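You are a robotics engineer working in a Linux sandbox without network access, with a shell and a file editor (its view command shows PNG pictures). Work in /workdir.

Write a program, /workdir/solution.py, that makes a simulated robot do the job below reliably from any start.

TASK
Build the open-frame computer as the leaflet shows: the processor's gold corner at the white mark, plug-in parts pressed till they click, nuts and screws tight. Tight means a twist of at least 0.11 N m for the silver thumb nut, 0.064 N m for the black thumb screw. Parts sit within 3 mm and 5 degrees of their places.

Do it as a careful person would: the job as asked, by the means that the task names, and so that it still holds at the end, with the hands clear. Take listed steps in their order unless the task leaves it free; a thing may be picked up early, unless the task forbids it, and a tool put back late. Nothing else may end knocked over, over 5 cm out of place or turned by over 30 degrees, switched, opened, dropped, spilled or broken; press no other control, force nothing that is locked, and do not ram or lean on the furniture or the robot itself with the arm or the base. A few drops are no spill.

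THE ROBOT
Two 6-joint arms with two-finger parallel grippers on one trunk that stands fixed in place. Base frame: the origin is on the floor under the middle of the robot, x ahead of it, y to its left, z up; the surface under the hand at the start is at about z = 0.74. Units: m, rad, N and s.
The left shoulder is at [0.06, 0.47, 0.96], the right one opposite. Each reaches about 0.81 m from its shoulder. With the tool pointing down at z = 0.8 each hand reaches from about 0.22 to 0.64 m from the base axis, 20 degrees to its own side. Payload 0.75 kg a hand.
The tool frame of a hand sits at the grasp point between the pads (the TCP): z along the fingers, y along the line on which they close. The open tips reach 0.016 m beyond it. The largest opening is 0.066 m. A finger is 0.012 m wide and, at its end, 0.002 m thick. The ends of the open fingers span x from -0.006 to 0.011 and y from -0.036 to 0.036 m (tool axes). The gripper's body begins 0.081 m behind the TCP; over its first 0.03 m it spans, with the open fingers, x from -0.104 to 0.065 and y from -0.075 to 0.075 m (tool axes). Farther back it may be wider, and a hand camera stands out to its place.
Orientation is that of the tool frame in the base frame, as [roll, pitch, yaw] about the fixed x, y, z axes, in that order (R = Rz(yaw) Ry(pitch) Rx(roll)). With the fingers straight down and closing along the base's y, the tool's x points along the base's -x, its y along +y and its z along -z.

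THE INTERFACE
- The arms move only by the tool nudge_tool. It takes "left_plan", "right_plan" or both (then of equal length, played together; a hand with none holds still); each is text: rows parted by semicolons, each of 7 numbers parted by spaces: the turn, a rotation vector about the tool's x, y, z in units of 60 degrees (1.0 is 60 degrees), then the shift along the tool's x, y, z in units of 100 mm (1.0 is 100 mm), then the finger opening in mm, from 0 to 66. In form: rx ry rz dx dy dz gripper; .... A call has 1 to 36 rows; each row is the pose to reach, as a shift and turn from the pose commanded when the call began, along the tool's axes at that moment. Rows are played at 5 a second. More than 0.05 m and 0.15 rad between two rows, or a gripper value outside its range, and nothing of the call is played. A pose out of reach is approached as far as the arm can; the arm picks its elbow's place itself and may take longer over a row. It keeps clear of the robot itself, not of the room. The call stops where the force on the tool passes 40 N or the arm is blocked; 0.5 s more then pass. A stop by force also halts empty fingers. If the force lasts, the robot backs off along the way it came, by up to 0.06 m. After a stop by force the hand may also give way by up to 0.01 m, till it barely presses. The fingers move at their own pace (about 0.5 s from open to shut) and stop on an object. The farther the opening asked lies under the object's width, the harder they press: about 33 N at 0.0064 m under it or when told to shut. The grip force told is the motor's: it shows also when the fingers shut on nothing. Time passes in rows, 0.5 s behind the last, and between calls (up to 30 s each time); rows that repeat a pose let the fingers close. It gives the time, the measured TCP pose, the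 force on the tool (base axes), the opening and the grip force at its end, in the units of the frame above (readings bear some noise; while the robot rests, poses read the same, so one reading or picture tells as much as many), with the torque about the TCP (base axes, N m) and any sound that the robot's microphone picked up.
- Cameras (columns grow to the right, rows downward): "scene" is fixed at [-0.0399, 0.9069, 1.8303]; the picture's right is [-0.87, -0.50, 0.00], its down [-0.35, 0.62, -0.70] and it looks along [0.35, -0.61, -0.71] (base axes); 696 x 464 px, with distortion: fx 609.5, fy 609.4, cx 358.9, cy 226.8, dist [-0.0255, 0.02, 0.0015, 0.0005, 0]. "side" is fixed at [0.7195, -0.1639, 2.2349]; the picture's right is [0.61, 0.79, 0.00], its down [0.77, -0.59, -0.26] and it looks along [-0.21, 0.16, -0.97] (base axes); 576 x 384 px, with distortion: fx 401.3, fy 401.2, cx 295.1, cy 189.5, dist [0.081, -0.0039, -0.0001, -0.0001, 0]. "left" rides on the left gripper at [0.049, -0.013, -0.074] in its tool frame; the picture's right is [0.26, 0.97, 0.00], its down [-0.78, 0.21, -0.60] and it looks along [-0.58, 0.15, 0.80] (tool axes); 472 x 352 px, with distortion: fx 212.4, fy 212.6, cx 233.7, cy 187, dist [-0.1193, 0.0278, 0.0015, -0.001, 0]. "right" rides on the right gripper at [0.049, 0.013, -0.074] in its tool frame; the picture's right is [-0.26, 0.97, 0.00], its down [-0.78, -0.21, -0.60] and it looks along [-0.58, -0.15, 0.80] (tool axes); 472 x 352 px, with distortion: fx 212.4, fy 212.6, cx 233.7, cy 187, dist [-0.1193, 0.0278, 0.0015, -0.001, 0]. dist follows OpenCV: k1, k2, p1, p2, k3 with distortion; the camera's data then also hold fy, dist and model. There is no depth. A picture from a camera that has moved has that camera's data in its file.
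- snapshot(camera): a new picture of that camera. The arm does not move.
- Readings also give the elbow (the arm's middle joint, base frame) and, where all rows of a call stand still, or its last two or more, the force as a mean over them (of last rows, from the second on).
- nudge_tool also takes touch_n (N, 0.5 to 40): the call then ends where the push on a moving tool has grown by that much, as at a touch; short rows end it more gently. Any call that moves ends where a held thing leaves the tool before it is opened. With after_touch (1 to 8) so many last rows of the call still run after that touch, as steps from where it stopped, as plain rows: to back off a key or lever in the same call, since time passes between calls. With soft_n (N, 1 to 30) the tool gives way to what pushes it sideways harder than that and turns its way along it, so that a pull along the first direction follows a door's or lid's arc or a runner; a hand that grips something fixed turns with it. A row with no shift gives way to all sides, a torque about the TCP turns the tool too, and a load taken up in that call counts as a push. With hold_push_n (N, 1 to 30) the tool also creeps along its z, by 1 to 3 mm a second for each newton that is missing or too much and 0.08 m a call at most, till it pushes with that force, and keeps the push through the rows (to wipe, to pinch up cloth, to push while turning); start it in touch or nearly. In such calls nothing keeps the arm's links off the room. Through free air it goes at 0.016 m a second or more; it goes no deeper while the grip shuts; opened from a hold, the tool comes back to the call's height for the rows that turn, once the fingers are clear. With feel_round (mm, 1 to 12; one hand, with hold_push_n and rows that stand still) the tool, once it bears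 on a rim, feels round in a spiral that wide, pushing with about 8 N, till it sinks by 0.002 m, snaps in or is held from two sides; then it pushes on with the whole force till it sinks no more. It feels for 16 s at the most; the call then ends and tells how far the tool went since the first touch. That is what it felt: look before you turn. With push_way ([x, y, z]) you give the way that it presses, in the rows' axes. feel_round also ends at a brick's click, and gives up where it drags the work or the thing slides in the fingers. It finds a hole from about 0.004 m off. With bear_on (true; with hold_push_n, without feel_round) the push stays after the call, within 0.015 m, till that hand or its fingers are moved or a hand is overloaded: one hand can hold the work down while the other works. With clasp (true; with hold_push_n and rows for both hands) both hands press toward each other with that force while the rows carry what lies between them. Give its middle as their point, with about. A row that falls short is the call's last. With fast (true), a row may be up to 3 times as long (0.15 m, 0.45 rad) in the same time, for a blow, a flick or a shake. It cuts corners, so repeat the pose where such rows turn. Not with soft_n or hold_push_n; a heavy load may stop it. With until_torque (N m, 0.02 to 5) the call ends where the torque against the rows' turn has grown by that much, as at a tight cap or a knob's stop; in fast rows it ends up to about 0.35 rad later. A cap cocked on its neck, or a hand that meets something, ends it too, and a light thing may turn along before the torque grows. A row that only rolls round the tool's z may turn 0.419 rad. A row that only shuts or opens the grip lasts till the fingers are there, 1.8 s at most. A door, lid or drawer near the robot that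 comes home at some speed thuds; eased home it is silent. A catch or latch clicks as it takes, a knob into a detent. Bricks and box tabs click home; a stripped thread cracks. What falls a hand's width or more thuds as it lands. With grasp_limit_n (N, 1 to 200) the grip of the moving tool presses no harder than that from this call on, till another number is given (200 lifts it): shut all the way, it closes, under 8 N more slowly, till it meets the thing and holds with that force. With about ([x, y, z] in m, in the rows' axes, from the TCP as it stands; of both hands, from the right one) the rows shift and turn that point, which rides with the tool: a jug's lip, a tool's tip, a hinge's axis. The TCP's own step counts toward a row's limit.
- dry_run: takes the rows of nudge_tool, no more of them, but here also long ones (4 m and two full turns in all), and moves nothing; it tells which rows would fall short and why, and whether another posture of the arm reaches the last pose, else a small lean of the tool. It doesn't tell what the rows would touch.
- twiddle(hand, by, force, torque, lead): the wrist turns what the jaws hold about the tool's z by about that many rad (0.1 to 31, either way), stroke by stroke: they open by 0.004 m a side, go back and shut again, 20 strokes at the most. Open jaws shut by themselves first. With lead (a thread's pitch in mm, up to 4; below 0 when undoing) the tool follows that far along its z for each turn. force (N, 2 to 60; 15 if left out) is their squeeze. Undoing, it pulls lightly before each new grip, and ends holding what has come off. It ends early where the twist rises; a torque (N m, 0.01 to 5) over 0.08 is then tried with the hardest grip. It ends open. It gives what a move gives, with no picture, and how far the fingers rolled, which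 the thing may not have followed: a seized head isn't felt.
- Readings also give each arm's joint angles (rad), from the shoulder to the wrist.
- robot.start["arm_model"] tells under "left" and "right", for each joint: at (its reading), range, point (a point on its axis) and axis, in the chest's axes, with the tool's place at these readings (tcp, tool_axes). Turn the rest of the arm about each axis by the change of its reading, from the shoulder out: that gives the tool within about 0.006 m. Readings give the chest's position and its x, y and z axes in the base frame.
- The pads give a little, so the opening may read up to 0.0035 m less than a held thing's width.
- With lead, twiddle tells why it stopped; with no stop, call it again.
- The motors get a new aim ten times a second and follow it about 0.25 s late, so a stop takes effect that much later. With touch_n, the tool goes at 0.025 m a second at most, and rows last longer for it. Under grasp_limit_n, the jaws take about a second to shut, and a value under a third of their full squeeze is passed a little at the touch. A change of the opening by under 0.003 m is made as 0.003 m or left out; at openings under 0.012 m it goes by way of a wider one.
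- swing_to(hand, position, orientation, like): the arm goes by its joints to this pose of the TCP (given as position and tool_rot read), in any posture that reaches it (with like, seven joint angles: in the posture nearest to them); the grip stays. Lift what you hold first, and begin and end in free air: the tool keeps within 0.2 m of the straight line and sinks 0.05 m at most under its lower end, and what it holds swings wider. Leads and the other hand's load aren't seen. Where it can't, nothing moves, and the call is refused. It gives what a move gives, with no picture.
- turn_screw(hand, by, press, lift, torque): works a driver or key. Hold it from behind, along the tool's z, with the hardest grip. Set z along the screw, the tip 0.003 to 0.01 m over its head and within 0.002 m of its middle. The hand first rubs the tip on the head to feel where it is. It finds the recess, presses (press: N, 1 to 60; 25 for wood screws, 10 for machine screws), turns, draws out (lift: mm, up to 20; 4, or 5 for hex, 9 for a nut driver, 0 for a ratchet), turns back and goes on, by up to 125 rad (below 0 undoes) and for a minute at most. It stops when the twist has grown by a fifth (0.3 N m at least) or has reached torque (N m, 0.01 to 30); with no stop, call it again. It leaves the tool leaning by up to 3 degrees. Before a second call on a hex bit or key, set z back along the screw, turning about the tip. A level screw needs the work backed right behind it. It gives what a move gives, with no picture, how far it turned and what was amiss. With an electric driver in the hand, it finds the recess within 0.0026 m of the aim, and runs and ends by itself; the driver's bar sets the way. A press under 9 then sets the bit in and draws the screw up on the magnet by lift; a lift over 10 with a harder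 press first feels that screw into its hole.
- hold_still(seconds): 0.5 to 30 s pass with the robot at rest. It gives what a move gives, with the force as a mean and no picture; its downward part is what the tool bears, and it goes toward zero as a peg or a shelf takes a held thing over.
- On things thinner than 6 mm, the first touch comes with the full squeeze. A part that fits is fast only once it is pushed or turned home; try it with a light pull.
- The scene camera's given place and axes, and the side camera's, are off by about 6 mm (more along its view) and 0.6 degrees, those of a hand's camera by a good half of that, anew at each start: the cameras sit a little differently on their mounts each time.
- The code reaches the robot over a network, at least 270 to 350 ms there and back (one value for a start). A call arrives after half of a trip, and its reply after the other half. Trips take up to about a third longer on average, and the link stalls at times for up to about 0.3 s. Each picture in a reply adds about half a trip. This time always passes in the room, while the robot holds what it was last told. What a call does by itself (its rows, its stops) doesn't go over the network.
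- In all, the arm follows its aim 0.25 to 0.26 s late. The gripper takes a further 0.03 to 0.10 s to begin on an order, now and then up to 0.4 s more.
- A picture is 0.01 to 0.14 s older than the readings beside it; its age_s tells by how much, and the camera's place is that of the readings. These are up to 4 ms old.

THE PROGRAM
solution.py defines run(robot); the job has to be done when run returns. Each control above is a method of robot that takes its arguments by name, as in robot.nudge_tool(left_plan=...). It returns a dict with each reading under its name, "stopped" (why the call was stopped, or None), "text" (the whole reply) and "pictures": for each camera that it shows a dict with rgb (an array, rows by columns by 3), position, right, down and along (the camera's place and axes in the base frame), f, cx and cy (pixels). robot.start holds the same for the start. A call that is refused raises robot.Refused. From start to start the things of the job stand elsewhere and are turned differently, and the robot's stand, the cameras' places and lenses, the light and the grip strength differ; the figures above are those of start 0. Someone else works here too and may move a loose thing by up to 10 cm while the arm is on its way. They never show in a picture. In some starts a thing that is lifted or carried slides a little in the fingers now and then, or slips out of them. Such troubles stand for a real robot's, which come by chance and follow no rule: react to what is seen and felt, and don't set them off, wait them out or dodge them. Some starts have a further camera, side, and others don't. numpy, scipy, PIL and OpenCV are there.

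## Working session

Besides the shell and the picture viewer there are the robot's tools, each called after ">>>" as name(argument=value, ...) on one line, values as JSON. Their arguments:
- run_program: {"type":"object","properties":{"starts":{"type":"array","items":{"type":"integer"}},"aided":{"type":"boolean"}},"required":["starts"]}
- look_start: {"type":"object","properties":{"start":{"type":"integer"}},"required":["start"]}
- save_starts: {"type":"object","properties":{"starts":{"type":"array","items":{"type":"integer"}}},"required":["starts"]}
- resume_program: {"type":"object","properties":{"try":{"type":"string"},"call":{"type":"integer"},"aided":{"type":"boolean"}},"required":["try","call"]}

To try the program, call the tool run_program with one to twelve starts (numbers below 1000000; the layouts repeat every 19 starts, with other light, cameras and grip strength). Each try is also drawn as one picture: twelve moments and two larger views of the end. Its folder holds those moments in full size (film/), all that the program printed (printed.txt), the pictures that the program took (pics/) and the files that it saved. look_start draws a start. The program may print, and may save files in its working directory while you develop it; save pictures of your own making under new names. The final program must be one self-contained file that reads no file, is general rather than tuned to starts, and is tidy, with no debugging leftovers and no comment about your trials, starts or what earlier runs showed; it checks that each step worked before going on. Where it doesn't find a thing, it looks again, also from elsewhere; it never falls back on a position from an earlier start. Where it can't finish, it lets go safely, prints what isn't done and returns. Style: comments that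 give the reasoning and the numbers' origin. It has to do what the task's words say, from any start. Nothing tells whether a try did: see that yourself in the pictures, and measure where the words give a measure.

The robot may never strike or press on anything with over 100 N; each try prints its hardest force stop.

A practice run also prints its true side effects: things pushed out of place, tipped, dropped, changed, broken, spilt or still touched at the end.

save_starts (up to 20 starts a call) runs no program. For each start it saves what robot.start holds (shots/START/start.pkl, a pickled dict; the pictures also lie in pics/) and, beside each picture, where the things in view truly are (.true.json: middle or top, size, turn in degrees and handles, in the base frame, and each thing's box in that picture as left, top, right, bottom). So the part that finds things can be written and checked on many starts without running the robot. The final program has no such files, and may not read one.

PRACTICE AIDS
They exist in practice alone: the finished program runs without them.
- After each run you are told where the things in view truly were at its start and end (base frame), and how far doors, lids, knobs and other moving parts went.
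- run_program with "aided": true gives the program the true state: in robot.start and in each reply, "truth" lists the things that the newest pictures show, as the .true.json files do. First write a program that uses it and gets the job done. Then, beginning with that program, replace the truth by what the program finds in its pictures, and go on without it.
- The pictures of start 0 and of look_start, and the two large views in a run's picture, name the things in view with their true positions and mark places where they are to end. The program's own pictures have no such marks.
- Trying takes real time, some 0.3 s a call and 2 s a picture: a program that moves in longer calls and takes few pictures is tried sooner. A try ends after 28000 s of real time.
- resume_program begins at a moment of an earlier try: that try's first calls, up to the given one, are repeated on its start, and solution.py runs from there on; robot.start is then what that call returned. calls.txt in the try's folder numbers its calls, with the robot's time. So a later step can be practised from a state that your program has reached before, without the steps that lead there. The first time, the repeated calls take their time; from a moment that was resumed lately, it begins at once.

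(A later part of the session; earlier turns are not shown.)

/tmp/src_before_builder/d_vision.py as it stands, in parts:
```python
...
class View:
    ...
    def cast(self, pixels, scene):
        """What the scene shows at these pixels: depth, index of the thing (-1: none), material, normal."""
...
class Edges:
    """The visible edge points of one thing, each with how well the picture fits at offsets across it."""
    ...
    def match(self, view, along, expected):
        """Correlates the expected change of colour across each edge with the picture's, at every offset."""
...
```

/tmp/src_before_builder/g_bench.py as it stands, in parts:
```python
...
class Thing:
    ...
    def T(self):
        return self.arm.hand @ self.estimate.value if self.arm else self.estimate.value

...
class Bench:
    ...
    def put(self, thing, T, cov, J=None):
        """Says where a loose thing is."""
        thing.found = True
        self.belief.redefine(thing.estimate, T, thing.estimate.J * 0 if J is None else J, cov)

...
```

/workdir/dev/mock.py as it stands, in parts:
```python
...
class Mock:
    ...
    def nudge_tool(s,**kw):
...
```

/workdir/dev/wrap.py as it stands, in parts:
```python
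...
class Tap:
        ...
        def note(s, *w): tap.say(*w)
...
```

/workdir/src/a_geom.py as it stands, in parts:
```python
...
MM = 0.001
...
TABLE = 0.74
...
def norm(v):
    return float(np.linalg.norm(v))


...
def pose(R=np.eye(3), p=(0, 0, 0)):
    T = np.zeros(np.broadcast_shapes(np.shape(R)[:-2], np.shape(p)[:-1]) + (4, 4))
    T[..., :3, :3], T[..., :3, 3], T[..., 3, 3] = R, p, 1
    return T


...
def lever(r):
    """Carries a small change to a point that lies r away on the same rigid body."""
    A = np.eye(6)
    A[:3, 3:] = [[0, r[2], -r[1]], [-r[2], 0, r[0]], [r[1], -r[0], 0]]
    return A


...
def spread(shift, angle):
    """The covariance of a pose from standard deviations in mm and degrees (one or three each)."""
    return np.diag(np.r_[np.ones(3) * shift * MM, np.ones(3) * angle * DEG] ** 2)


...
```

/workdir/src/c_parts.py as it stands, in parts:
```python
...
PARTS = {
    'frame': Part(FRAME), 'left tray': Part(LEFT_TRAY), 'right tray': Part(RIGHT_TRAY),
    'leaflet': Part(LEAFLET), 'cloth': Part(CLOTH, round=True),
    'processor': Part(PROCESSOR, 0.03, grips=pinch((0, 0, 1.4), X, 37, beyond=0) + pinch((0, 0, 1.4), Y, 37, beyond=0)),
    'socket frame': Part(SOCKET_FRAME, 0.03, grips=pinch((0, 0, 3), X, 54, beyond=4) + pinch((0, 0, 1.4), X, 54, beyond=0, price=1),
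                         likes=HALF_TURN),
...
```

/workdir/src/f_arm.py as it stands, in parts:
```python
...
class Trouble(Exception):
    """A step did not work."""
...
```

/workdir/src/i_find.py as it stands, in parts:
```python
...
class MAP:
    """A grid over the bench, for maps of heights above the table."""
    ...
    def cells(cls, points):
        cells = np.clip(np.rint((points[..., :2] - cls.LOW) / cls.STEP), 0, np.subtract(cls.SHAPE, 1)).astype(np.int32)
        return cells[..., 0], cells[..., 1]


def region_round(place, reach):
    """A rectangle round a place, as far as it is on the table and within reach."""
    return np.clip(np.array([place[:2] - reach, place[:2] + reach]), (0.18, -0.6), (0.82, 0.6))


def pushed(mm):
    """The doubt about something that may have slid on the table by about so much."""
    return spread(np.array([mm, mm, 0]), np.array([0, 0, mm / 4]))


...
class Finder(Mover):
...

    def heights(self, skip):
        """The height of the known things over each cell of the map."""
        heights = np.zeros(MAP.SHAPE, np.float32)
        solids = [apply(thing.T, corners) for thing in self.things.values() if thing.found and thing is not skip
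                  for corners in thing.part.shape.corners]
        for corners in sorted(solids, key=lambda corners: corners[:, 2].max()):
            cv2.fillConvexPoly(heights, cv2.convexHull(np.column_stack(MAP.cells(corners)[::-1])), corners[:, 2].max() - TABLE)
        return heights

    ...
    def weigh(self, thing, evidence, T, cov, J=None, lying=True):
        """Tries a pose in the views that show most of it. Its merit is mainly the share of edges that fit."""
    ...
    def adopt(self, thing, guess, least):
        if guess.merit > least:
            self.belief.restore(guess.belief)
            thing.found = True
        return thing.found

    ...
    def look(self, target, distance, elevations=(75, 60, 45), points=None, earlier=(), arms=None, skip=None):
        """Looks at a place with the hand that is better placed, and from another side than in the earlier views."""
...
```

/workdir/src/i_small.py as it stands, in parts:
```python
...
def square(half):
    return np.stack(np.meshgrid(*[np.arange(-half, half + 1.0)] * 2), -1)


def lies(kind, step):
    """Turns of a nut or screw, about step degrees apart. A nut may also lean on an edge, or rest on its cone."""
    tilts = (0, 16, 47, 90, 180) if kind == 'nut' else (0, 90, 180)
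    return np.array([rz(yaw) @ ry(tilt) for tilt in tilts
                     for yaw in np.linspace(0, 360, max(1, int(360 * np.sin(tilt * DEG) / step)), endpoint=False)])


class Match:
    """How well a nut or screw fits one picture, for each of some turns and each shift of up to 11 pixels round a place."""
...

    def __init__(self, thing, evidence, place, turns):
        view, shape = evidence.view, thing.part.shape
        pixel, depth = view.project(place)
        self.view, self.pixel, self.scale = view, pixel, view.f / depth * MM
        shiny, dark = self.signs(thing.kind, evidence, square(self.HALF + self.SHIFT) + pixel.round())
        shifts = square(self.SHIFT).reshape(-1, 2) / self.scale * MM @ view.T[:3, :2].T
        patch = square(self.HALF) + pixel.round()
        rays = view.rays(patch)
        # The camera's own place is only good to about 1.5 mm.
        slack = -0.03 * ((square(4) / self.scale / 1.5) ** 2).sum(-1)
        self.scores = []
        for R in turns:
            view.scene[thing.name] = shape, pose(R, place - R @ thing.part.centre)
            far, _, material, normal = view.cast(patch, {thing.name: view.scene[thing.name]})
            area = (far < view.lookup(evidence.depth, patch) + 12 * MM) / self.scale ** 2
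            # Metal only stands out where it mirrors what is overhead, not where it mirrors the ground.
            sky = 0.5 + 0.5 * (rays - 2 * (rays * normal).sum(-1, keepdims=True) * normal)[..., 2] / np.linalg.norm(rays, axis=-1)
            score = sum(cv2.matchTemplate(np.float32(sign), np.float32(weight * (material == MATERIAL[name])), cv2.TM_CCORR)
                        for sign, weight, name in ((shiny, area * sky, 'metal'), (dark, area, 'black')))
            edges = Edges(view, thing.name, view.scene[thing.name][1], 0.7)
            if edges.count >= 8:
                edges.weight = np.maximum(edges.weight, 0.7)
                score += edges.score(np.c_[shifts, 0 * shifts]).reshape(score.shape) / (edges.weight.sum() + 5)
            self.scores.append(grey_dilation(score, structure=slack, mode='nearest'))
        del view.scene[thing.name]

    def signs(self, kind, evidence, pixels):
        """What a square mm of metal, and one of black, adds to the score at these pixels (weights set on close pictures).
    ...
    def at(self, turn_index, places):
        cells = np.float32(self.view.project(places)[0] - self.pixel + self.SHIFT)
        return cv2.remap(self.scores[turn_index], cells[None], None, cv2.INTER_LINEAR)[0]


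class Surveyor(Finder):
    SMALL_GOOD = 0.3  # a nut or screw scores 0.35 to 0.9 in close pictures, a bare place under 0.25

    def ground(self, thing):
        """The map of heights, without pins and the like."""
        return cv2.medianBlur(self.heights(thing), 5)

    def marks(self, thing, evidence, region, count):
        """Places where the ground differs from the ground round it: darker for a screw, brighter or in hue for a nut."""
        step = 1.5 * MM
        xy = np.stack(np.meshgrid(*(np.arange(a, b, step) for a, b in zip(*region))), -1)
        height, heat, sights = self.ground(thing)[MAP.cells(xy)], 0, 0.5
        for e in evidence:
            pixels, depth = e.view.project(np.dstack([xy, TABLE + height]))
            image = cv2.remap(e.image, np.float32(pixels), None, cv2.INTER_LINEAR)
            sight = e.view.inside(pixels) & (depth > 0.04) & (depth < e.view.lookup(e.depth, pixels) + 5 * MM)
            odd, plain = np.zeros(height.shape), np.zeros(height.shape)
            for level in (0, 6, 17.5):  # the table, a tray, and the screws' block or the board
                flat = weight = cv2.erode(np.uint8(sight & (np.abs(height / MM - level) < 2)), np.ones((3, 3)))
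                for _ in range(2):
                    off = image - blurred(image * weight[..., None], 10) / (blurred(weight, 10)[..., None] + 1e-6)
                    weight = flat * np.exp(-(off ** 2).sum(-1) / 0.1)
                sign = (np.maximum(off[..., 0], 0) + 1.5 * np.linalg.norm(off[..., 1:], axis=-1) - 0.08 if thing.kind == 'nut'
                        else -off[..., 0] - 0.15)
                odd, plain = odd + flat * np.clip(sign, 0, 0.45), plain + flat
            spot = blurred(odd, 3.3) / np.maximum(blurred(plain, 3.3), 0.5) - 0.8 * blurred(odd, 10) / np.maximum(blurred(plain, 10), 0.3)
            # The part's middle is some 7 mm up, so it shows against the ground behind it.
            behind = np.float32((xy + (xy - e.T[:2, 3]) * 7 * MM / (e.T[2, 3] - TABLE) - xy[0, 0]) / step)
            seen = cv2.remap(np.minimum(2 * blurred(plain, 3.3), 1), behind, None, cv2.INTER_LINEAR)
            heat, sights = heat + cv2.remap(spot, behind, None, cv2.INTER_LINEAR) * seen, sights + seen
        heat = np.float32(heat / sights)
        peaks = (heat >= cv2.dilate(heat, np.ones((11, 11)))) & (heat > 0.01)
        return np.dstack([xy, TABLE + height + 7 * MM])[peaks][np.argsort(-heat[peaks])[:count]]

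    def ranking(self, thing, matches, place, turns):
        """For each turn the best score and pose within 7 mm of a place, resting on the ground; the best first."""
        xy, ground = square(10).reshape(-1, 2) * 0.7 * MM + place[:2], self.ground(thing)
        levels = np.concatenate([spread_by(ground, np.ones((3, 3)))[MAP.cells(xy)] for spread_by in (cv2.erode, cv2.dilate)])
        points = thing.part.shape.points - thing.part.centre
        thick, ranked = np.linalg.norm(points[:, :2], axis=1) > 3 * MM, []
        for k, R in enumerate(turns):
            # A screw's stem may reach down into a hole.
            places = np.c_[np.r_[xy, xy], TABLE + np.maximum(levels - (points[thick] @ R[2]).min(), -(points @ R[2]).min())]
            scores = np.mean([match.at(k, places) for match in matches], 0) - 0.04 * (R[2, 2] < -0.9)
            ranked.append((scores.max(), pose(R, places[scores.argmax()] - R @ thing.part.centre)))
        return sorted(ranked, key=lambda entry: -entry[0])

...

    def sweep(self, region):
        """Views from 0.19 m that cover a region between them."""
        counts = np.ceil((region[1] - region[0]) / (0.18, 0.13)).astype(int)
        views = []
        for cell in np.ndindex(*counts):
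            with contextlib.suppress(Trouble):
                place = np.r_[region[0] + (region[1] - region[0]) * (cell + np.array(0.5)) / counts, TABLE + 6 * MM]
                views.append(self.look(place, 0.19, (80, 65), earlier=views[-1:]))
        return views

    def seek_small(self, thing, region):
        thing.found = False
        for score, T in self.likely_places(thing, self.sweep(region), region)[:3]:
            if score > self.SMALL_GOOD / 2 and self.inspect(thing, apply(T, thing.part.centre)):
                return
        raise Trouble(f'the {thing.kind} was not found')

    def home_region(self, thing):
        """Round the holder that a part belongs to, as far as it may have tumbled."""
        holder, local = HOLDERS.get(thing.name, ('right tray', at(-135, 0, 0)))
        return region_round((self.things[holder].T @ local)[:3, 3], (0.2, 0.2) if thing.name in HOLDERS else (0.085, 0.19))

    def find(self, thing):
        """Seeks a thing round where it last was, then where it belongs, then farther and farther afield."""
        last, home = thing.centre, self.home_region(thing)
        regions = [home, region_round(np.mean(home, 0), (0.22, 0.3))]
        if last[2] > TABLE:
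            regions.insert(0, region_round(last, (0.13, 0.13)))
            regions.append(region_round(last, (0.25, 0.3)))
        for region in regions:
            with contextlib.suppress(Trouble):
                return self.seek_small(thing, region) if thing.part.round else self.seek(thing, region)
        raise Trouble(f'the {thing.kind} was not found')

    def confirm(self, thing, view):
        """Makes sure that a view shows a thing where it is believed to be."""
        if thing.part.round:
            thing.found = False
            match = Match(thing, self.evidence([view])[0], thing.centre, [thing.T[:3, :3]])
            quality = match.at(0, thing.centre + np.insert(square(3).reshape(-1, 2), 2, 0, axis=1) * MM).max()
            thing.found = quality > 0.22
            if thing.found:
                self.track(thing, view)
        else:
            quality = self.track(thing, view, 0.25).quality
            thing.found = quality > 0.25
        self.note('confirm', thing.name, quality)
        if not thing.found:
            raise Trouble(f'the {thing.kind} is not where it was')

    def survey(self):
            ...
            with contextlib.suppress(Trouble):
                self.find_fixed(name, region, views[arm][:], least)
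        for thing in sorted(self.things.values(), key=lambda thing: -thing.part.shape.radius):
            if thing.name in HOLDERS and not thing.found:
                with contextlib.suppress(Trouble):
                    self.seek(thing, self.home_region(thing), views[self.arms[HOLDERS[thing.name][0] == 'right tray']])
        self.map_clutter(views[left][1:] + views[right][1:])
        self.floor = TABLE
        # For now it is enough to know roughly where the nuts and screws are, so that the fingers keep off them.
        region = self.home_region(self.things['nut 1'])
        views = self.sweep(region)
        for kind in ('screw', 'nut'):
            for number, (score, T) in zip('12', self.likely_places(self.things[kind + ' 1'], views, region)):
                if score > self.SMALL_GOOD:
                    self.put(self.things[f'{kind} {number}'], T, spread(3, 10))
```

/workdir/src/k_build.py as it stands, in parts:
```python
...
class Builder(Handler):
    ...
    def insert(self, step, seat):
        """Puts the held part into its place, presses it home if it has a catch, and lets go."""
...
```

```bash
cd /workdir; . ./env.sh; cp -r src /tmp/src_bak1; python3 - <<'E'
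import re
p='src/i_small.py'; s=open(p).read()
def rep(a,b,n=1):
    global s
    assert s.count(a)>=1,a
    s=s.replace(a,b)
rep('''    def __init__(self, thing, evidence, place, turns):
        view, shape = evidence.view, thing.part.shape
''','''    def __init__(self, kind, evidence, place, turns):
        view, part = evidence.view, PARTS[kind]
''')
rep("self.signs(thing.kind, evidence,","self.signs(kind, evidence,")
rep('''            view.scene[thing.name] = shape, pose(R, place - R @ thing.part.centre)
            far, _, material, normal = view.cast(patch, {thing.name: view.scene[thing.name]})
''','''            view.scene[kind] = part.shape, pose(R, place - R @ part.centre)
            far, _, material, normal = view.cast(patch, {kind: view.scene[kind]})
''')
rep("edges = Edges(view, thing.name, view.scene[thing.name][1], 0.7)","edges = Edges(view, kind, view.scene[kind][1], 0.7)")
rep('''            self.scores.append(grey_dilation(score, structure=slack, mode='nearest'))
        del view.scene[thing.name]
''','''            # As a nut, anything scores some 0.25 more. With that taken off, the two kinds can be compared.
            self.scores.append(grey_dilation(score - 0.25 * (kind == 'nut'), structure=slack, mode='nearest'))
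        del view.scene[kind]
''')
rep('''    SMALL_GOOD = 0.3  # a nut or screw scores 0.35 to 0.9 in close pictures, a bare place under 0.25

    def ground(self, thing):
        """The map of heights, without pins and the like."""
        return cv2.medianBlur(self.heights(thing), 5)

    def marks(self, thing, evidence, region, count):''','''    SMALL_GOOD = 0.21  # in close pictures a nut or screw scores 0.25 or more, a bare place 0.16 at most

    def ground(self):
        """The map of heights, without pins and the like."""
        return cv2.medianBlur(self.heights(), 5)

    def marks(self, kind, evidence, region, count):''')
rep("self.ground(thing)[MAP.cells(xy)]","self.ground()[MAP.cells(xy)]")
rep("- 0.08 if thing.kind == 'nut'","- 0.08 if kind == 'nut'")
a=s.index("    def ranking("); b=s.index("    def sweep(")
s=s[:a]+'''    def ranking(self, kind, matches, place, turns):
        """For each turn the best score and pose within 7 mm of a place, resting on the ground; the best first."""
        part, xy, ground = PARTS[kind], square(10).reshape(-1, 2) * 0.7 * MM + place[:2], self.ground()
        levels = np.concatenate([spread_by(ground, np.ones((3, 3)))[MAP.cells(xy)] for spread_by in (cv2.erode, cv2.dilate)])
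        points = part.shape.points - part.centre
        thick, ranked = np.linalg.norm(points[:, :2], axis=1) > 3 * MM, []
        for k, R in enumerate(turns):
            # A screw's stem may reach down into a hole.
            places = np.c_[np.r_[xy, xy], TABLE + np.maximum(levels - (points[thick] @ R[2]).min(), -(points @ R[2]).min())]
            scores = np.mean([match.at(k, places) for match in matches], 0) - 0.04 * (R[2, 2] < -0.9)
            ranked.append(Spot(scores.max(), kind, pose(R, places[scores.argmax()] - R @ part.centre), places[scores.argmax()]))
        return sorted(ranked, key=lambda spot: -spot.score)

    def best_lie(self, kind, evidence, place, step):
        turns = lies(kind, step)
        return self.ranking(kind, [Match(kind, e, place, turns) for e in evidence], place, turns)[0]

    def loose_small(self):
        return [thing for thing in self.things.values() if thing.kind in ('nut', 'screw') and not (thing.base or thing.arm)]

    def inspect(self, thing, place):
        """Looks closely at a place, from above and then from the sides, until one way of lying clearly wins."""
        for each in self.loose_small():
            each.found &= each is not thing and norm(each.centre - place) > 14 * MM
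        turns, evidence, matches = lies(thing.kind, 12), [], []
        for margin in (np.inf, 0.2, 0.12, 0.06, 0):
            views = [e.view for e in evidence]
            evidence += self.evidence([self.look(place, 0.125, (60, 45, 75) if views else (85, 75, 60), place[None], views)])
            matches.append(Match(thing.kind, evidence[-1], place, turns))
            best, *others = self.ranking(thing.kind, matches, place, turns)
            place, rival = best.place, next(spot for spot in others if spot.T[:3, 2] @ best.T[:3, 2] < 0.8)
            self.note('inspect', thing.name, best.score, rival.score, place * 1e3, best.T[:3, 2])
            if best.score < self.SMALL_GOOD - 0.1 * (not views):
                return False
            if best.score - rival.score >= margin:
                break
        other = self.best_lie('screw' if thing.kind == 'nut' else 'nut', evidence[:3], place, 20)
        self.note('as other', other.score)
        if other.score > best.score:
            return False
        about = lever(best.T[:3, 3] - place)
        doubt = about @ spread(np.array([2, 2, 1]), np.array([3, 3, 6])) @ about.T
        return self.adopt(thing, self.weigh(thing, evidence, best.T, doubt, lying=False), -np.inf)

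'''+s[b:]
a=s.index("    def seek_small("); b=s.index("    def home_region(")
s=s[:a]+'''    def spot_small(self, region):
        """The likely places of the loose nuts and screws in a region. They are put there roughly, to keep the fingers off them."""
        views, loose, spots = self.sweep(region), self.loose_small(), []
        for thing in loose:
            thing.found &= not within(region, thing.centre)
        evidence = self.evidence(views)
        for kind in sorted({thing.kind for thing in loose}):
            for place in self.marks(kind, evidence, region, 8 if kind == 'nut' else 5):
                sights = [e for e in evidence if e.at(place[None], np.zeros(1, int))[2][0]]
                if sights:
                    spots.append(self.best_lie(kind, sorted(sights, key=lambda e: norm(e.T[:3, 3] - place))[:2], place, 45))
        spots.sort(key=lambda spot: -spot.score)
        self.note('marks', *[f'{spot.kind[0]}{spot.score:.2f}@{spot.place[0]*1e3:.0f},{spot.place[1]*1e3:.0f}' for spot in spots[:9]])
        for spot, thing in itertools.product(spots, loose):
            vacant = all(norm(each.centre - spot.place) > 14 * MM for each in loose if each.found)
            if thing.kind == spot.kind and spot.score > self.SMALL_GOOD and vacant and not thing.found:
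                self.put(thing, spot.T, spread(3, 10))
        return spots

    def seek_small(self, thing, region):
        for spot in [spot for spot in self.spot_small(region) if spot.kind == thing.kind and spot.score > 0.08][:4]:
            if self.inspect(thing, spot.place):
                return
        thing.found = False
        raise Trouble(f'the {thing.kind} was not found')

'''+s[b:]
rep('''        if last[2] > TABLE:
            regions.insert(0, region_round(last, (0.13, 0.13)))
''','''        if last[2] > TABLE:
            regions.insert(int(thing.part.round and within(home, last)), region_round(last, (0.13, 0.13)))
''')
rep("match = Match(thing, self.evidence([view])[0]","match = Match(thing.kind, self.evidence([view])[0]")
rep("thing.found = quality > 0.22\n","thing.found = quality > 0.12\n")
a=s.index("        # For now it is enough to know roughly")
s=s[:a]+"        self.spot_small(self.home_region(self.things['nut 1']))\n"
rep("class Surveyor(Finder):","Spot = collections.namedtuple('Spot', 'score kind T place')\n\n\nclass Surveyor(Finder):")
open(p,'w').write(s)
p='src/i_find.py'; s=open(p).read()
rep("    def heights(self, skip):","    def heights(self, skip=None):")
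rep("def pushed(mm):",'''def within(region, place):
    return bool(((place[:2] > region[0]) & (place[:2] < region[1])).all())


def pushed(mm):''')
open(p,'w').write(s)
E
sed -n 175,290p src/d_vision.py; cat src/e_filter.py | sed -n 20,61p; cat dev/x5.py | head -50
```

```text
class Fit:
    """The pose of one thing in one view, from a guess T with covariance cov."""
    # Neighbouring edge points err alike, so each counts as if it were good to only this many pixels.
    PIXEL = 1.6

    def __init__(self, view, name, T, cov):
        self.T, self.info, self.quality, self.weight = T, np.zeros((6, 6)), 0.0, 0.0
        prior = np.linalg.inv(cov)
        edges = Edges(view, name, T, 1.0, 300)
        if edges.count < 8:
            return
        doubt = np.sqrt(np.einsum('ni,ij,nj->n', edges.J, cov, edges.J).mean())
        steps = [s for s, least in ((3.0, 14), (2.0, 6), (1.0, 1.5)) if doubt > least] + [0.7, 0.5]
        for step in steps:
            edges = Edges(view, name, self.T, step, 400 if step >= 1 else 700)
            if edges.count < 8:
                self.T, self.info = T, np.zeros((6, 6))
                return
            so_far = change(T, self.T)
            starts = self.scatter(edges, prior, so_far) if step >= 1 else [np.zeros(6)]
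            results = [self.polish(edges, prior, so_far, d) for d in starts]
            _, d, self.info, sure = max(results, key=lambda r: r[0])
            self.T = changed(self.T, d)
        self.weight = edges.weight.sum()
        self.quality = sure.sum() / self.weight

    @staticmethod
    def scatter(edges, prior, so_far):
        """Random changes within the prior and the edges' search range; the best are starts for polishing."""
        cov = np.linalg.inv(prior + edges.J.T @ edges.J / edges.count / (0.3 * edges.RANGE * edges.step) ** 2)
        root = np.linalg.cholesky(cov)
        best = np.zeros((1, 6))
        for size in (1.2, 0.5, 0.25):
            tries = np.vstack([best, best[RANDOM.integers(len(best), size=700)]
                               + RANDOM.normal(size=(700, 6)) @ root.T * size])
            merit = edges.score(tries) - np.einsum('ni,ij,nj->n', tries + so_far, prior, tries + so_far)
            best = tries[np.argsort(-merit)[:12]]
        return [np.zeros(6), *best[:9:3]]

    def polish(self, edges, prior, so_far, d):
        for width in np.array([2.5, 2, 1.6, 1.4, 1.2, 1.2]) * max(edges.step, 0.7):
            target, sure = edges.targets(edges.J @ d, width)
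            weighted = edges.J.T * sure / (self.PIXEL * max(edges.step, 1)) ** 2
            info = weighted @ edges.J
            d = np.linalg.solve(info + prior, weighted @ target - prior @ so_far)
        return sure.sum() - (d + so_far) @ prior @ (d + so_far), d, info, sure


# ----------------------------------------------------------------------------------------------
# Finding a thing whose pose is not known: by how well its colours explain the pictures.
# ----------------------------------------------------------------------------------------------

class Evidence:
    """For each pixel: how much better (log odds) a material explains it than the known scene does."""
    CELL = 3  # the known scene is drawn this much coarser than the picture

    def __init__(self, view):
        self.view, self.T, self.gains = view, view.T, {}
        self.image = cv2.GaussianBlur(view.image, (0, 0), 0.6)
        # The picture's own spread of colours stands for whatever else may be in it.
        bins = np.clip((self.image - [2.4, -2.4, -2.4]) / [0.2, 0.12, 0.12], 0, 39).astype(int) @ [1600, 40, 1]
        counts = np.bincount(bins[view.valid], minlength=64000).reshape(40, 40, 40) / view.valid.sum()
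        for axis in range(3):
            counts = gaussian_filter1d(counts, 1.5, axis)
        self.anything = np.log(counts.ravel() / (0.2 * 0.12 ** 2) + 0.01).astype(np.float32)[bins]

        cells = np.stack(np.meshgrid(*(np.arange(self.CELL // 2, n, self.CELL) for n in view.size)), -1).astype(float)
        depth, thing, material, _ = view.cast(cells, view.scene)
        self.depth = self.enlarged(cv2.erode(np.minimum(depth, 9).astype(np.float32), np.ones((2, 2))))
        self.depth[~view.valid] = 0
        self.known = self.anything - 2.5 * self.enlarged((thing >= 0).astype(np.float32))
        for m in np.unique(material[thing >= 0]):
            near = self.enlarged(cv2.dilate((material == m).astype(np.uint8), np.ones((3, 3)))) > 0
            self.known[near] = np.maximum(self.known[near], self.likeness(m, self.image[near]))

    def enlarged(self, cells):
        return cv2.resize(cells, tuple(map(int, self.view.size)), interpolation=cv2.INTER_NEAREST)

    @staticmethod
    def likeness(material, colours):
        """Log density of colours on a material. Shade makes it darker, and the darker, the greyer it reads."""
        mean, (bright, hue) = COLOUR[material], SCATTER[material]
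        light = colours[..., 0] - mean[0]
        vivid = np.maximum(1 - 12 * np.exp(-colours[..., :1]), 0.2) / (1 - 12 * np.exp(-mean[0]))
        off = (light / np.where(light < 0, 2 * bright, bright)) ** 2
        off += (((colours[..., 1:] - mean[1:] * vivid) / [hue, 1.4 * hue]) ** 2).sum(-1)
        return -3.5 * np.log1p(off / 5) - np.log(33 * bright * hue ** 2)

    def gain(self, material):
        if material not in self.gains:
            # Metal may mirror what lies round it, so it is never ruled out for looking like its background.
            gain = np.maximum(self.likeness(material, self.image), self.anything - 3.5) - self.known
            self.gains[material] = np.clip(gain, -0.7 if SHINY[material] else -3, 3).astype(np.float32)
        return self.gains[material]

    def at(self, points, materials):
        """The gains at points (..., n, 3) of these materials, the points' depths, and which of them are in sight."""
        p = ((points - self.T[:3, 3]) @ self.T[:3, :3]).astype(np.float32)
        depth = np.maximum(p[..., 2], 0.02)
        u, v = (np.clip(p[..., a] / depth * self.view.f + self.view.middle[a] + 0.5, 0, self.view.size[a] - 1).astype(int)
                for a in (0, 1))
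        gains = np.empty_like(depth)
        for m in np.unique(materials):
            gains[..., materials == m] = self.gain(m)[v[..., materials == m], u[..., materials == m]]
        return gains, depth, depth < self.depth[v, u] + 0.012

    def score(self, shape, poses):
        """For each pose: the summed gain over the pixels that the shape covers, and their number."""
        points, normals, materials, area, ways, visible = shape.samples
        eye = apply(inv(poses), self.T[:3, 3])
        gains, depth, seen = self.at(apply(poses, points), materials)
        facing = np.maximum(eye @ normals.T - (points * normals).sum(1), 0)
        pixels = facing * area * self.view.f ** 2 / depth ** 3 * seen * visible[((eye - shape.centre) @ ways.T).argmax(1)]
        return (gains * pixels).sum(1), pixels.sum(1)


class Filter:
    SIZE = 6 * 26

    def __init__(self):
        self.estimates, self.P = [], np.zeros((self.SIZE, self.SIZE))

    def new(self, value, cov):
        estimate = Estimate(value, 6 * len(self.estimates), self.SIZE)
        self.estimates.append(estimate)
        self.loosen(estimate, cov)
        return estimate

    def loosen(self, estimate, cov):
        self.P[estimate.rows, estimate.rows] += cov

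    def redefine(self, estimate, value, J, cov):
        """Gives an estimate a new value, whose error is J times the old errors plus fresh noise."""
        rows = J @ self.P
        own = rows @ J.T + cov
        self.P[estimate.rows], self.P[:, estimate.rows] = rows, rows.T
        self.P[estimate.rows, estimate.rows] = own
        estimate.value = value

    def saved(self):
        return self.P.copy(), [e.value for e in self.estimates]

    def restore(self, saved):
        self.P = saved[0].copy()
        for e, value in zip(self.estimates, saved[1]):
            e.value = value

    def doubt(self, J):
        return J @ self.P @ J.T

    def update(self, J, cov, d, info):
        """Something that depends on the errors by J, and had covariance cov, was corrected by d with this information."""
        gain = self.P @ J.T @ np.linalg.inv(cov)
        self.P -= gain @ (cov - np.linalg.inv(np.linalg.inv(cov) + info)) @ gain.T
        self.P = (self.P + self.P.T) / 2
        step = gain @ d
        for e in self.estimates:
            e.value = e.value + step[e.rows] if e.value.ndim == 1 else changed(e.value, step[e.rows])
class X5(Builder):
    def after(B, arm, step, width):
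        if step.name[-1] == '1': return
        for k, (a, st) in enumerate([(.1, .05), (.1, .05), (.2, .05), (.5, .1), (1, .4), (2, .4)]):
            arm.roll(a, width - 8 * MM, st); B.note('hard', a, arm.ik(arm.command)[5] - arm.q[5], arm.reply[arm.side + '_wrist_torque'], arm.reply[arm.side + '_grasp_force']); B.glance(arm); tell(B, step.name[:-2])
        arm.hover(); arm.roll(-.5, width + 12 * MM); arm.roll(.5, width + 12 * MM, .1); B.note('free', arm.ik(arm.command)[5] - arm.q[5], arm.reply[arm.side + '_wrist_torque'])
    def find(B, th):
        if not th.part.round: return super().find(th)
        vs = []
        for k in range(3):
            c = np.array(small_truth(B, th.kind)[0]['centre']); vs.append(B.look(c, 0.125, earlier=vs, elevations=(75, 60, 45) if k else (80, 70)))
        t = small_truth(B, th.kind)[0]; c = np.array(t['centre'])
        ev = B.evidence(vs); c = c + self_shift(B)
        if t['tilt'] > 60: Rs = [rz(t['yaw'] + a) @ ry(t['tilt']) for a in (90, -90)]
        elif t['tilt'] > 5: Rs = [rz(a) @ ry(t['tilt']) for a in range(0, 360, 45)]
        else: Rs = [np.eye(3)]
        g = sorted((B.weigh(th, ev, pose(R, c - R @ th.part.shape.centre), spread(np.array([3, 3, 1.5]), 4)) for R in Rs), key=lambda g: -g.merit)
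        B.note('small', [x.merit for x in g], g[0].T[:3, 3], g[0].T[2, :3], g[0].T[:3, 2], c, t['yaw'], t['tilt']); B.adopt(th, g[0], -1)
    def confirm(B, th, view):
        try: super().confirm(th, view)
        except Trouble:
            if not th.part.round: raise
    def pick(B, th, leg):
        try: super().pick(th, leg)
        finally: tell(B, th.kind.split()[-1] if 'card' not in th.kind else th.kind)
    def set_down(B, th, leg):
        try: super().set_down(th, leg)
        finally: tell(B, th.kind.split()[-1] if 'card' not in th.kind else th.kind); B.mark('down ' + th.name)
    def report(B, word, step):
        super().report(word, step)
        if word in ('seen', 'stroke', 'DONE'): tell(B, step.name.rstrip(' 12'))
JOBS = {5: 'socket nut', 8: 'socket nut', 9: 'socket nut', 0: 'socket nut', 6: 'graphics screw', 2: 'graphics screw', 4: 'graphics screw', 15: 'graphics screw', 17: 'graphics screw', 11: 'graphics screw', 16: 'processor cooler fan', 18: 'processor cooler fan'}
def run(robot):
    B = make(X5, robot); t0 = time.time()
    if not B.label: B.survey(); B.mark('surveyed')
    for step in STEPS:
        if not any(w in step.name for w in JOBS[START % 19].split()): continue
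        for attempt in range(2):
            try: B.install(step); break
            except Exception as e:
                B.note('FAILED', repr(e)[:150] if isinstance(e, Trouble) else traceback.format_exc()[-700:])
                for a in B.arms:
                    if a.held:
                        B.glance(a)
                        if 'left the tool' not in str(e) and a.held.part.mass > .05: return
                        B.release(a)
                    elif a.hand[2, 3] < .83:
                        a.hover(); B.release(a)
                B.things[step.name].found = False
        B.mark(step.name); B.note('real', time.time() - t0)
```

```bash
cd /workdir; for f in runs/01[89]_*/log.txt; do if grep -q "hard" $f; then echo == $f; grep -E "twist|rolled|hard|free|\* " $f | cut -c1-110 | tail -22; fi; done | head -110
```

```text
(no output)
```

```bash
cd /workdir; ls runs | tr '\n' ' '; echo; for f in $(grep -l "rolled" runs/*/log.txt); do echo == $f; grep -E " twist|rolled|hard|free|\* " $f | cut -c1-130 | tail -14; done | head -120
```

```text
002_start10 003_start10 004_start10 005_start13 005_start4 005_start9 006_start13 007_start10 007_start13 008_start10 009_start10 010_start0 010_start1 010_start2 010_start3 010_start4 010_start5 010_start6 010_start7 010_start8 010_start9 011_start10 011_start11 011_start12 011_start13 011_start14 011_start15 011_start16 011_start17 011_start18 011_start3 012_start0 012_start1 012_start14 012_start2 013_start0 013_start1 014_start10 014_start29 015_start1 015_start10 016_start10 016_start29 016_start48 017_start0 017_start1 017_start10 017_start16 017_start4 017_start7 018_start11 018_start15 018_start17 018_start18 018_start19 018_start2 018_start23 018_start35 018_start5 018_start6 018_start8 018_start9 020_start57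 020_start61 020_start62 020_start63 020_start64 020_start65 020_start66 020_start67 020_start72 020_start73 020_start74 020_start75 
== runs/017_start10/log.txt
61 212   * nudge_tool None heard: snap
111 314 twist right [0.011 -0.015 -1] [-0.4 1.1 30.2] [0.7 0.7 1.2 -0.1 1.3 1.5]
112 341   * twiddle the twist at the wrist rose to the torque asked for fingers rolled: 0.279 / strokes: 2 / stopped: the twist at
== runs/017_start4/log.txt
30 107   * nudge_tool stopped in row 7 (right hand): the held thing left the tool; the commanded pose is now the measured one stop
70 177 twist right [-0.071 0.068 -0.995] [0.5 -1 21.3] [0.9 0.7 1.3 0.1 1 1.6]
71 205   * twiddle the arm has no room for the strokes fingers rolled: 1.1 / strokes: 4 / stopped: the arm has no room for the str
74 242   * twiddle the arm has no room for the strokes fingers rolled: 1.484 / strokes: 4 / stopped: the arm has no room for the s
77 266   * twiddle the arm has no room for the strokes fingers rolled: 0.052 / strokes: 3 / stopped: the arm has no room for the s
80 340   * twiddle the arm has no room for the strokes fingers rolled: 0.035 / strokes: 3 / stopped: the arm has no room for the s
83 376   * twiddle the force on the tool changed by as much as was asked; the commanded pose is now the measured one stopped: the 
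137 493 twist left [-0.006 -0.007 -1] [-0.1 1.2 18.6] [-1 0.8 1.2 -0 1.1 -0.5]
138 503   * twiddle None fingers rolled: 3.002 / strokes: 2
141 595   * twiddle the grip shut on nothing fingers rolled: 0.035 / strokes: 2 / stopped: the grip shut on nothing
144 598   * twiddle the jaws are shut, and hold nothing fingers rolled: 0.0 / strokes: 0 / stopped: the jaws are shut, and hold no
147 601   * twiddle the jaws are shut, and hold nothing fingers rolled: 0.0 / strokes: 0 / stopped: the jaws are shut, and hold no
150 604   * twiddle the jaws are shut, and hold nothing fingers rolled: 0.0 / strokes: 0 / stopped: the jaws are shut, and hold no
== runs/017_start7/log.txt
100 248 twist right [-0.008 -0.038 -0.999] [-0.2 -0.5 20.3] [1 0.8 1.3 -0 1.1 -0.4]
101 266   * twiddle None fingers rolled: 2.985 / strokes: 3
104 290   * twiddle the arm has no room for the strokes fingers rolled: 0.052 / strokes: 3 / stopped: the arm has no room for the 
107 343   * twiddle the grip shut on nothing fingers rolled: 0.017 / strokes: 1 / stopped: the grip shut on nothing
110 347   * twiddle the jaws are shut, and hold nothing fingers rolled: 0.0 / strokes: 0 / stopped: the jaws are shut, and hold no
113 394   * twiddle the grip shut on nothing fingers rolled: 0.0 / strokes: 0 / stopped: the grip shut on nothing
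168 505 twist left [-0.005 0.02 -1] [-0.6 -0.7 18.6] [-1 0.8 1.2 0 1.1 1.1]
169 535   * twiddle the twist at the wrist rose to the torque asked for fingers rolled: 0.454 / strokes: 2 / stopped: the twist at
== runs/018_start15/log.txt
107 299   * nudge_tool None heard: snap
166 431 twist right [0.092 0.064 -0.994] [0.9 1.1 -2.1] [0.7 0.8 0.8 -0 1.4 -0.9]
171 444 rolled 5.78 0.0167 12.7 [-0.04 0.01 0.09] [5.6 6 5.1]
179 463 rolled 5.78 0.00756 12.7 [-0.08 0.09 0.14] [5.8 4.5 6.6]
187 482 rolled 5.78 0.00842 12.7 [0 -0.05 0.13] [1 0.8 0.8]
195 500 rolled 5.77 0.0139 12.7 [-0.11 -0.17 0.11] [7.3 5.7 0.4]
200 514 rolled 5.8 0.00884 12.7 [0.12 -0.14 0.09] [-5.3 -5.1 0.2]
208 534 rolled 5.79 0.00947 12.7 [0 -0.16 0.09] [0.6 1.5 -0.2]
216 552   * nudge_tool stopped in row 12 (right hand): the held thing left the tool; the commanded pose is now the measured one st
216 552 rolled 3.86 0 5.6 [-0.08 0 -0.03] [7.6 6.5 2]
== runs/018_start19/log.txt
102 250 twist right [-0.012 0.001 -1] [-0.4 0.8 -1.6] [0.9 0.8 1.3 0.1 1.1 1.9]
107 263 rolled 5.79 0.00897 17.1 [-0.03 0.13 0.11] [2.9 3.7 5.1]
113 276 rolled 5.79 0.0167 16.5 [0.01 0.1 0.1] [0.6 1.5 0.2]
118 289 rolled 5.77 0.0115 16.2 [-0.01 0.09 0.1] [-1.4 -0.9 0.5]
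123 303 rolled 5.79 0.00999 16.2 [-0.08 0.17 0.12] [4.2 5 0]
128 316 rolled 5.78 0.0137 16.5 [0.03 0.13 0.1] [-0.4 -0.1 0.2]
133 329 rolled 5.77 0.0174 16.2 [-0.04 0.02 0.17] [0.6 -0.2 -0.4]
138 342   * nudge_tool stopped in row 16 (right hand): the held thing left the tool; the commanded pose is now the measured one st
138 342 rolled 5.59 0 8.4 [0 0.02 -0.08] [3.2 4.6 -0.3]
149 361   * nudge_tool stopped in row 6 (right hand): the held thing left the tool; the commanded pose is now the measured one sto
149 361 rolled 1.85 0 9.3 [-0.1 0.2 -0.12] [4 5.4 1.6]
== runs/018_start5/log.txt
96 245 twist right [-0.003 -0.016 -1] [-0.4 -0.4 -1.5] [0.8 0.5 1.7 0 0.9 0.6]
101 257 rolled 5.78 0.0188 16.9 [0.12 -0.09 0.14] [-1.1 -0.7 1.9]
107 273 rolled 5.8 0.0123 16.4 [0.06 -0.04 0.13] [2.3 0.7 0]
112 286 rolled 5.79 0.00996 16.4 [-0.01 0.17 0.05] [1.1 1.8 -0.5]
117 300 rolled 5.79 0.00565 16.6 [0.04 0.18 0.03] [1.8 2.4 -0.7]
122 313 rolled 5.79 0.0161 16.9 [-0.07 -0.03 0.16] [-0.3 -0.2 -1.7]
127 326 rolled 5.78 0.00983 16.6 [0.01 0 0.11] [-0.9 -1 -2.8]
132 338   * nudge_tool stopped in row 14 (right hand): the held thing left the tool; the commanded pose is now the measured one st
132 338 rolled 4.83 0 10.1 [0.1 -0.01 -0.11] [-1.5 -1.7 -0.4]
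140 352   * nudge_tool stopped in row 1 (right hand): the held thing left the tool; the commanded pose is now the measured one sto
== runs/018_start8/log.txt
69 206   * nudge_tool stopped in row 2 (right hand): the force on the tool passed its limit at 43 N (the readings are from after t
119 307 twist right [-0.011 0.005 -1] [0.144 -0.942 0.947] [0.9 0.7 1.3 0.1 1.1 1.7]
124 321 rolled 5.79 0.00717 16.5 [0.01 0.03 0.08] [-0.4 -0.2 5.8]
130 338 rolled 5.78 0.0177 16.2 [-0.05 -0.19 0.14] [-4 -4.6 5.6]
135 350 rolled 5.79 0.0113 16.2 [0.1 -0.24 0.12] [-5.9 -7.1 0.5]
144 370 rolled 5.79 0.0102 16.2 [0.03 -0.22 0.14] [-1.2 -1.4 -0.5]
149 383 rolled 5.79 0.0115 16.2 [0.17 -0.1 0.07] [-3.6 -4.8 -1]
154 396 rolled 5.79 0.0123 16.2 [0.02 0 0.07] [-2.1 -3 -0.1]
161 412   * nudge_tool stopped in row 16 (right hand): the held thing left the tool; the commanded pose is now the measured one st
161 412 rolled 5.79 0 7.8 [0.01 -0.01 -0.11] [0.5 0.6 -0.3]
171 432   * nudge_tool stopped in row 6 (right hand): the held thing left the tool; the commanded pose is now the measured one sto
171 432 rolled 1.83 0 10.2 [0.06 0.01 -0.08] [0.1 -0.2 1.6]
183 453   * nudge_tool stopped in row 4 (right hand): the held thing left the tool; the commanded pose is now the measured one sto
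183 453 rolled 0.917 0 9.9 [-0.08 0.1 -0.03] [0.4 0.2 1]
== runs/018_start9/log.txt
96 244 twist right [-0.017 0.001 -1] [-0.4 -0.2 -1.7] [1 0.8 1.3 -0 1.1 1.7]
101 256 rolled 5.79 0.0132 17 [-0.02 0.15 0.09] [1 -1 4.7]
107 270 rolled 5.79 0.0108 16.4 [-0.03 0.1 0.04] [3.1 4.5 4.5]
112 283 rolled 5.77 0.0174 16.3 [-0.13 -0.1 0.17] [-0.9 -0.5 0.1]
121 304 rolled 5.78 0.0132 16.4 [0.02 -0.08 0.12] [0.1 -0.3 -0.9]
128 322 rolled 5.78 0.00838 16.4 [-0.05 0.1 0.08] [-0.7 -0.7 0.4]
135 338 rolled 5.78 0.0148 16.5 [-0.14 0.02 0.11] [-0.8 -1 0.8]
140 353   * nudge_tool stopped in row 16 (right hand): the held thing left the tool; the commanded pose is now the measured one st
140 353 rolled 5.68 0 9.7 [-0.11 0.01 -0.09] [3.8 5.2 -0.5]
151 375   * nudge_tool stopped in row 6 (right hand): the held thing left the tool; the commanded pose is now the measured one sto
151 375 rolled 1.67 0 9.7 [-0.09 0.13 0.08] [1.7 2.5 0.1]
```

```bash
cd /workdir; sed -n '133,142p' runs/018_start9/calls.txt | cut -c1-150; sed -n '206,218p' runs/018_start15/calls.txt | cut -c1-150; cp solution.py /tmp/solution_prev.py; cat > solution.py <<'E'
import numpy as np
def run(robot):
    out=open('log.txt','w'); r=robot.start
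    def roll(a,op,step,still=0,**kw):
        ts=list(np.linspace(0,a,int(abs(a)/step)+2))+[a]*still
        r=robot.nudge_tool(right_plan='; '.join('0 0 %.5f 0 0 0 %.1f'%(t/1.0472,op) for t in ts),**kw)
        print('%.2f op %.0f q %.3f w %.1f g %.1f'%(a,op,r['right_joint angles'][-1],r['right_width']*1e3,r['right_grasp_force']),r['right_wrist_torque'],r['right_contact_force'],np.round(np.array(r['right_position'])*1e3,1),r['stopped'],r.get('heard'),kw,file=out,flush=True); return r
    r=roll(0,30,.1); q=r['right_joint angles'][-1]
    roll(-2.9-q,30,.41); roll(0,0,.1)
    r=roll(5.7,0,.2,until_torque=.04)
    for k in range(5): r=roll(.12,0,.04)
    roll(0,0,.1,4); roll(-.015,0,.1)
    roll(-.6,30,.2); roll(.6,30,.1,3); roll(-3,30,.4); roll(.3,30,.1,3); roll(0,0,.1)
    for k in range(6): r=roll(.06,0,.03)
    roll(-.015,0,.1); roll(-.6,30,.2)
    for t in (.04,.08,.12,.2):
        roll(0,0,.1); roll(.6,0,.03,until_torque=t); roll(-.5,30,.2)
E
```

```text
133 331.0 s snapshot
134 332.8 s nudge_tool
135 338.1 s nudge_tool
136 339.2 s nudge_tool
137 343.5 s nudge_tool
138 343.9 s snapshot
139 345.8 s nudge_tool
140 352.8 s nudge_tool
141 353.9 s nudge_tool
142 358.2 s nudge_tool
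206 525.8 s nudge_tool
207 527.1 s nudge_tool
208 534.0 s nudge_tool
209 535.1 s nudge_tool
210 539.2 s nudge_tool
211 539.6 s snapshot
212 542.6 s nudge_tool
213 543.0 s snapshot
214 545.9 s nudge_tool
215 547.2 s nudge_tool
216 552.5 s nudge_tool
217 553.6 s nudge_tool
218 556.9 s nudge_tool
```

>>> resume_program(try="018_start9", call=138)

```text
start 9: the program ran to its end; ended at 426 s after 36 calls; force stops 0; side effects: none; picture: runs/021_start9/film.png
truly, at the start (base frame, m): processor middle [0.295, 0.385, 0.756], turned -91.0 degrees; red socket frame middle [0.362, -0.255, 0.757], turned -90.0 degrees; cooler fan middle [0.42, 0.377, 0.792], turned -91.0 degrees; silver thumb nut middle [0.243, -0.197, 0.749], turned -87.0 degrees; silver thumb nut middle [0.294, -0.281, 0.753], turned 134.0 degrees; gold heat shield middle [0.355, 0.384, 0.752], turned -91.0 degrees; memory module middle [0.358, 0.289, 0.765], turned -91.0 degrees; memory module middle [0.357, 0.241, 0.765], turned -91.0 degrees; tower cooler middle [0.6, 0.349, 0.78], turned -24.0 degrees; sound card middle [0.439, -0.328, 0.8], turned -90.0 degrees; graphics card middle [0.572, -0.27, 0.764], turned 19.0 degrees; black thumb screw middle [0.269, -0.331, 0.753], turned 61.0 degrees; black thumb screw middle [0.328, -0.4, 0.753], turned 13.0 degrees; purple system disk middle [0.508, 0.251, 0.796], turned -91.0 degrees; open computer frame middle [0.407, 0.01, 0.801], turned -90.0 degrees; card holder middle [0.412, -0.3, 0.761], turned -90.0 degrees
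truly, at the end (base frame, m): processor middle [0.295, 0.385, 0.756], turned -91.0 degrees; red socket frame middle [0.354, -0.013, 0.767], turned 90.0 degrees; cooler fan middle [0.42, 0.377, 0.792], turned -91.0 degrees; silver thumb nut middle [0.243, -0.197, 0.749], turned -87.0 degrees; silver thumb nut middle [0.354, -0.057, 0.777], turned -40.0 degrees; gold heat shield middle [0.355, 0.384, 0.752], turned -91.0 degrees; memory module middle [0.358, 0.289, 0.765], turned -91.0 degrees; memory module middle [0.357, 0.241, 0.765], turned -91.0 degrees; tower cooler middle [0.6, 0.349, 0.78], turned -24.0 degrees; sound card middle [0.439, -0.328, 0.8], turned -90.0 degrees; graphics card middle [0.572, -0.27, 0.764], turned 19.0 degrees; black thumb screw middle [0.269, -0.331, 0.753], turned 61.0 degrees; purple system disk middle [0.508, 0.251, 0.796], turned -91.0 degrees; open computer frame middle [0.406, 0.01, 0.801], turned -90.0 degrees; card holder middle [0.412, -0.3, 0.761], turned -90.0 degrees; memory holder middle [0.409, 0.328, 0.754], turned -91.0 degrees
```

```bash
cd /workdir; cut -c1-190 runs/021_start9/log.txt
```

```text
0.00 op 30 q -2.902 w 29.4 g 0.1 [-0.01, 0.09, -0.14] [3.0, 3.4, -1.6] [357.5 -56.7 793.3] None None {}
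0.00 op 30 q -2.902 w 29.4 g 0.0 [-0.05, 0.05, -0.11] [1.3, 2.8, -2.7] [357.6 -56.6 793.4] None None {}
0.00 op 0 q -2.902 w 16.6 g 28.0 [0.07, -0.15, -0.06] [-1.4, -0.7, -0.2] [357.7 -56.8 793.5] None None {}
5.70 op 0 q 0.855 w 16.3 g 28.4 [-0.21, 0.04, -0.17] [4.3, 6.2, 3.1] [353.7 -57.6 793.1] stopped in row 21 (right hand): the torque grew by the amount asked; the commanded pose is now the me
0.12 op 0 q 0.956 w 16.3 g 28.0 [-0.25, 0.07, 0.2] [3.8, 5.8, 2.5] [353.5 -57.4 793.1] None None {}
0.12 op 0 q 1.075 w 16.3 g 28.3 [-0.06, -0.14, 0.26] [-0.1, -2.4, 0.4] [353.2 -57.1 793.1] None None {}
0.12 op 0 q 1.190 w 16.3 g 27.7 [-0.16, 0.0, 0.23] [0.3, 0.6, 0.2] [353.1 -56.6 793. ] None None {}
0.12 op 0 q 1.316 w 16.3 g 27.8 [0.19, -0.12, 0.26] [-5.8, -7.3, -0.8] [352.5 -56.4 793.1] None None {}
0.12 op 0 q 1.440 w 15.6 g 28.2 [-0.05, 0.22, 0.08] [1.3, 2.4, 0.2] [352.3 -55.5 792.8] None None {}
0.00 op 0 q 1.442 w 15.6 g 27.4 [0.04, 0.06, 0.04] [0.4, 1.9, -0.2] [352.3 -55.5 792.8] None None {}
-0.01 op 0 q 1.438 w 15.6 g 28.3 [0.18, -0.18, -0.14] [-4.0, -2.4, 0.3] [352.2 -55.5 792.8] None None {}
-0.60 op 30 q 0.843 w 29.6 g 0.1 [0.08, -0.01, -0.12] [0.7, 2.7, 0.1] [352.8 -55.8 792.8] None None {}
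0.60 op 30 q 1.422 w 29.6 g 0.1 [0.02, -0.05, 0.14] [-1.5, -0.9, -0.6] [352.6 -56.6 792.9] None None {}
-3.00 op 30 q -1.553 w 29.6 g 0.1 [-0.12, 0.03, -0.09] [2.2, 3.9, -0.3] [353.8 -56.8 793.1] None None {}
0.30 op 30 q -1.279 w 29.6 g 0.1 [-0.1, -0.01, 0.13] [2.1, 2.6, -0.1] [353.3 -56.  792.8] None None {}
0.00 op 0 q -1.271 w 16.3 g 27.8 [0.07, -0.02, 0.14] [1.5, 1.1, -0.5] [354.4 -55.8 793.3] None None {}
0.06 op 0 q -1.218 w 16.3 g 27.9 [0.23, 0.0, 0.22] [-1.8, -0.8, 0.3] [354.6 -56.  793.3] None None {}
0.06 op 0 q -1.164 w 16.3 g 27.7 [-0.13, 0.0, 0.33] [4.2, 4.0, 1.6] [354.8 -56.  793.3] None None {}
0.06 op 0 q -1.101 w 16.4 g 27.8 [-0.13, -0.05, 0.25] [1.9, 2.1, 0.6] [354.8 -56.3 793.1] None None {}
0.06 op 0 q -1.040 w 16.4 g 27.9 [-0.17, 0.01, 0.38] [2.9, 3.5, 2.4] [354.9 -56.4 793.1] None None {}
0.06 op 0 q -0.984 w 16.4 g 27.6 [-0.18, 0.02, 0.35] [7.2, 8.6, 1.8] [355.1 -56.4 793. ] None None {}
0.06 op 0 q -0.929 w 16.4 g 27.8 [0.06, -0.27, 0.38] [0.0, 0.0, 0.9] [355.2 -56.5 793.1] None None {}
-0.01 op 0 q -0.918 w 16.4 g 27.9 [0.0, 0.16, 0.02] [3.9, 5.7, -0.6] [355.2 -56.5 793. ] None None {}
-0.60 op 30 q -1.510 w 30.4 g 0.0 [0.14, -0.04, -0.12] [-2.2, -3.1, -0.6] [353.7 -58.  793.2] None None {}
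0.00 op 0 q -1.525 w 16.5 g 27.8 [-0.02, -0.13, -0.04] [-1.5, -1.1, 0.8] [354.1 -57.2 793.1] None None {}
0.60 op 0 q -1.511 w 16.5 g 27.8 [0.07, -0.1, -0.13] [-2.2, -1.1, 1.4] [354.1 -57.1 793.1] stopped in row 4 (right hand): the torque grew by the amount asked; the commanded pose is now the m
-0.50 op 30 q -2.012 w 30.4 g 0.0 [-0.09, 0.04, -0.12] [2.4, 3.1, -0.4] [354.1 -57.3 793.1] None None {}
0.00 op 0 q -2.014 w 16.8 g 28.7 [0.22, -0.11, -0.12] [-4.7, -5.3, 1.4] [354.  -58.1 793.2] None None {}
0.60 op 0 q -1.988 w 16.9 g 28.0 [0.04, -0.13, -0.2] [-0.7, -1.9, 2.4] [354.2 -58.1 793.1] stopped in row 4 (right hand): the torque grew by the amount asked; the commanded pose is now the m
-0.50 op 30 q -2.484 w 29.9 g 0.0 [-0.06, -0.04, -0.09] [-1.4, -1.2, 0.5] [354.1 -57.9 793.1] None None {}
0.00 op 0 q -2.487 w 16.8 g 28.3 [-0.01, 0.16, -0.09] [0.8, -0.6, 3.9] [354.1 -58.6 793.1] None None {}
0.60 op 0 q -2.232 w 16.3 g 28.1 [-0.24, 0.13, -0.14] [3.6, 7.7, 1.8] [354.4 -58.3 793.1] stopped in row 11 (right hand): the torque grew by the amount asked; the commanded pose is now the m
-0.50 op 30 q -2.731 w 30.3 g 0.1 [0.09, -0.09, -0.06] [-1.5, -1.9, 0.2] [354.5 -58.4 793.1] None None {}
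0.00 op 0 q -2.740 w 16.6 g 28.1 [0.02, 0.15, 0.13] [1.7, 1.4, 1.1] [354.4 -58.8 793.1] None None {}
0.60 op 0 q -2.152 w 16.4 g 28.3 [-0.05, -0.06, 0.32] [-1.9, -2.3, 0.5] [354.  -58.2 793.1] None None {'until_torque': 0.2}
-0.50 op 30 q -2.635 w 30.4 g 0.0 [0.09, -0.1, -0.02] [-3.0, -3.1, -0.4] [352.9 -58.1 793. ] None None {}
```

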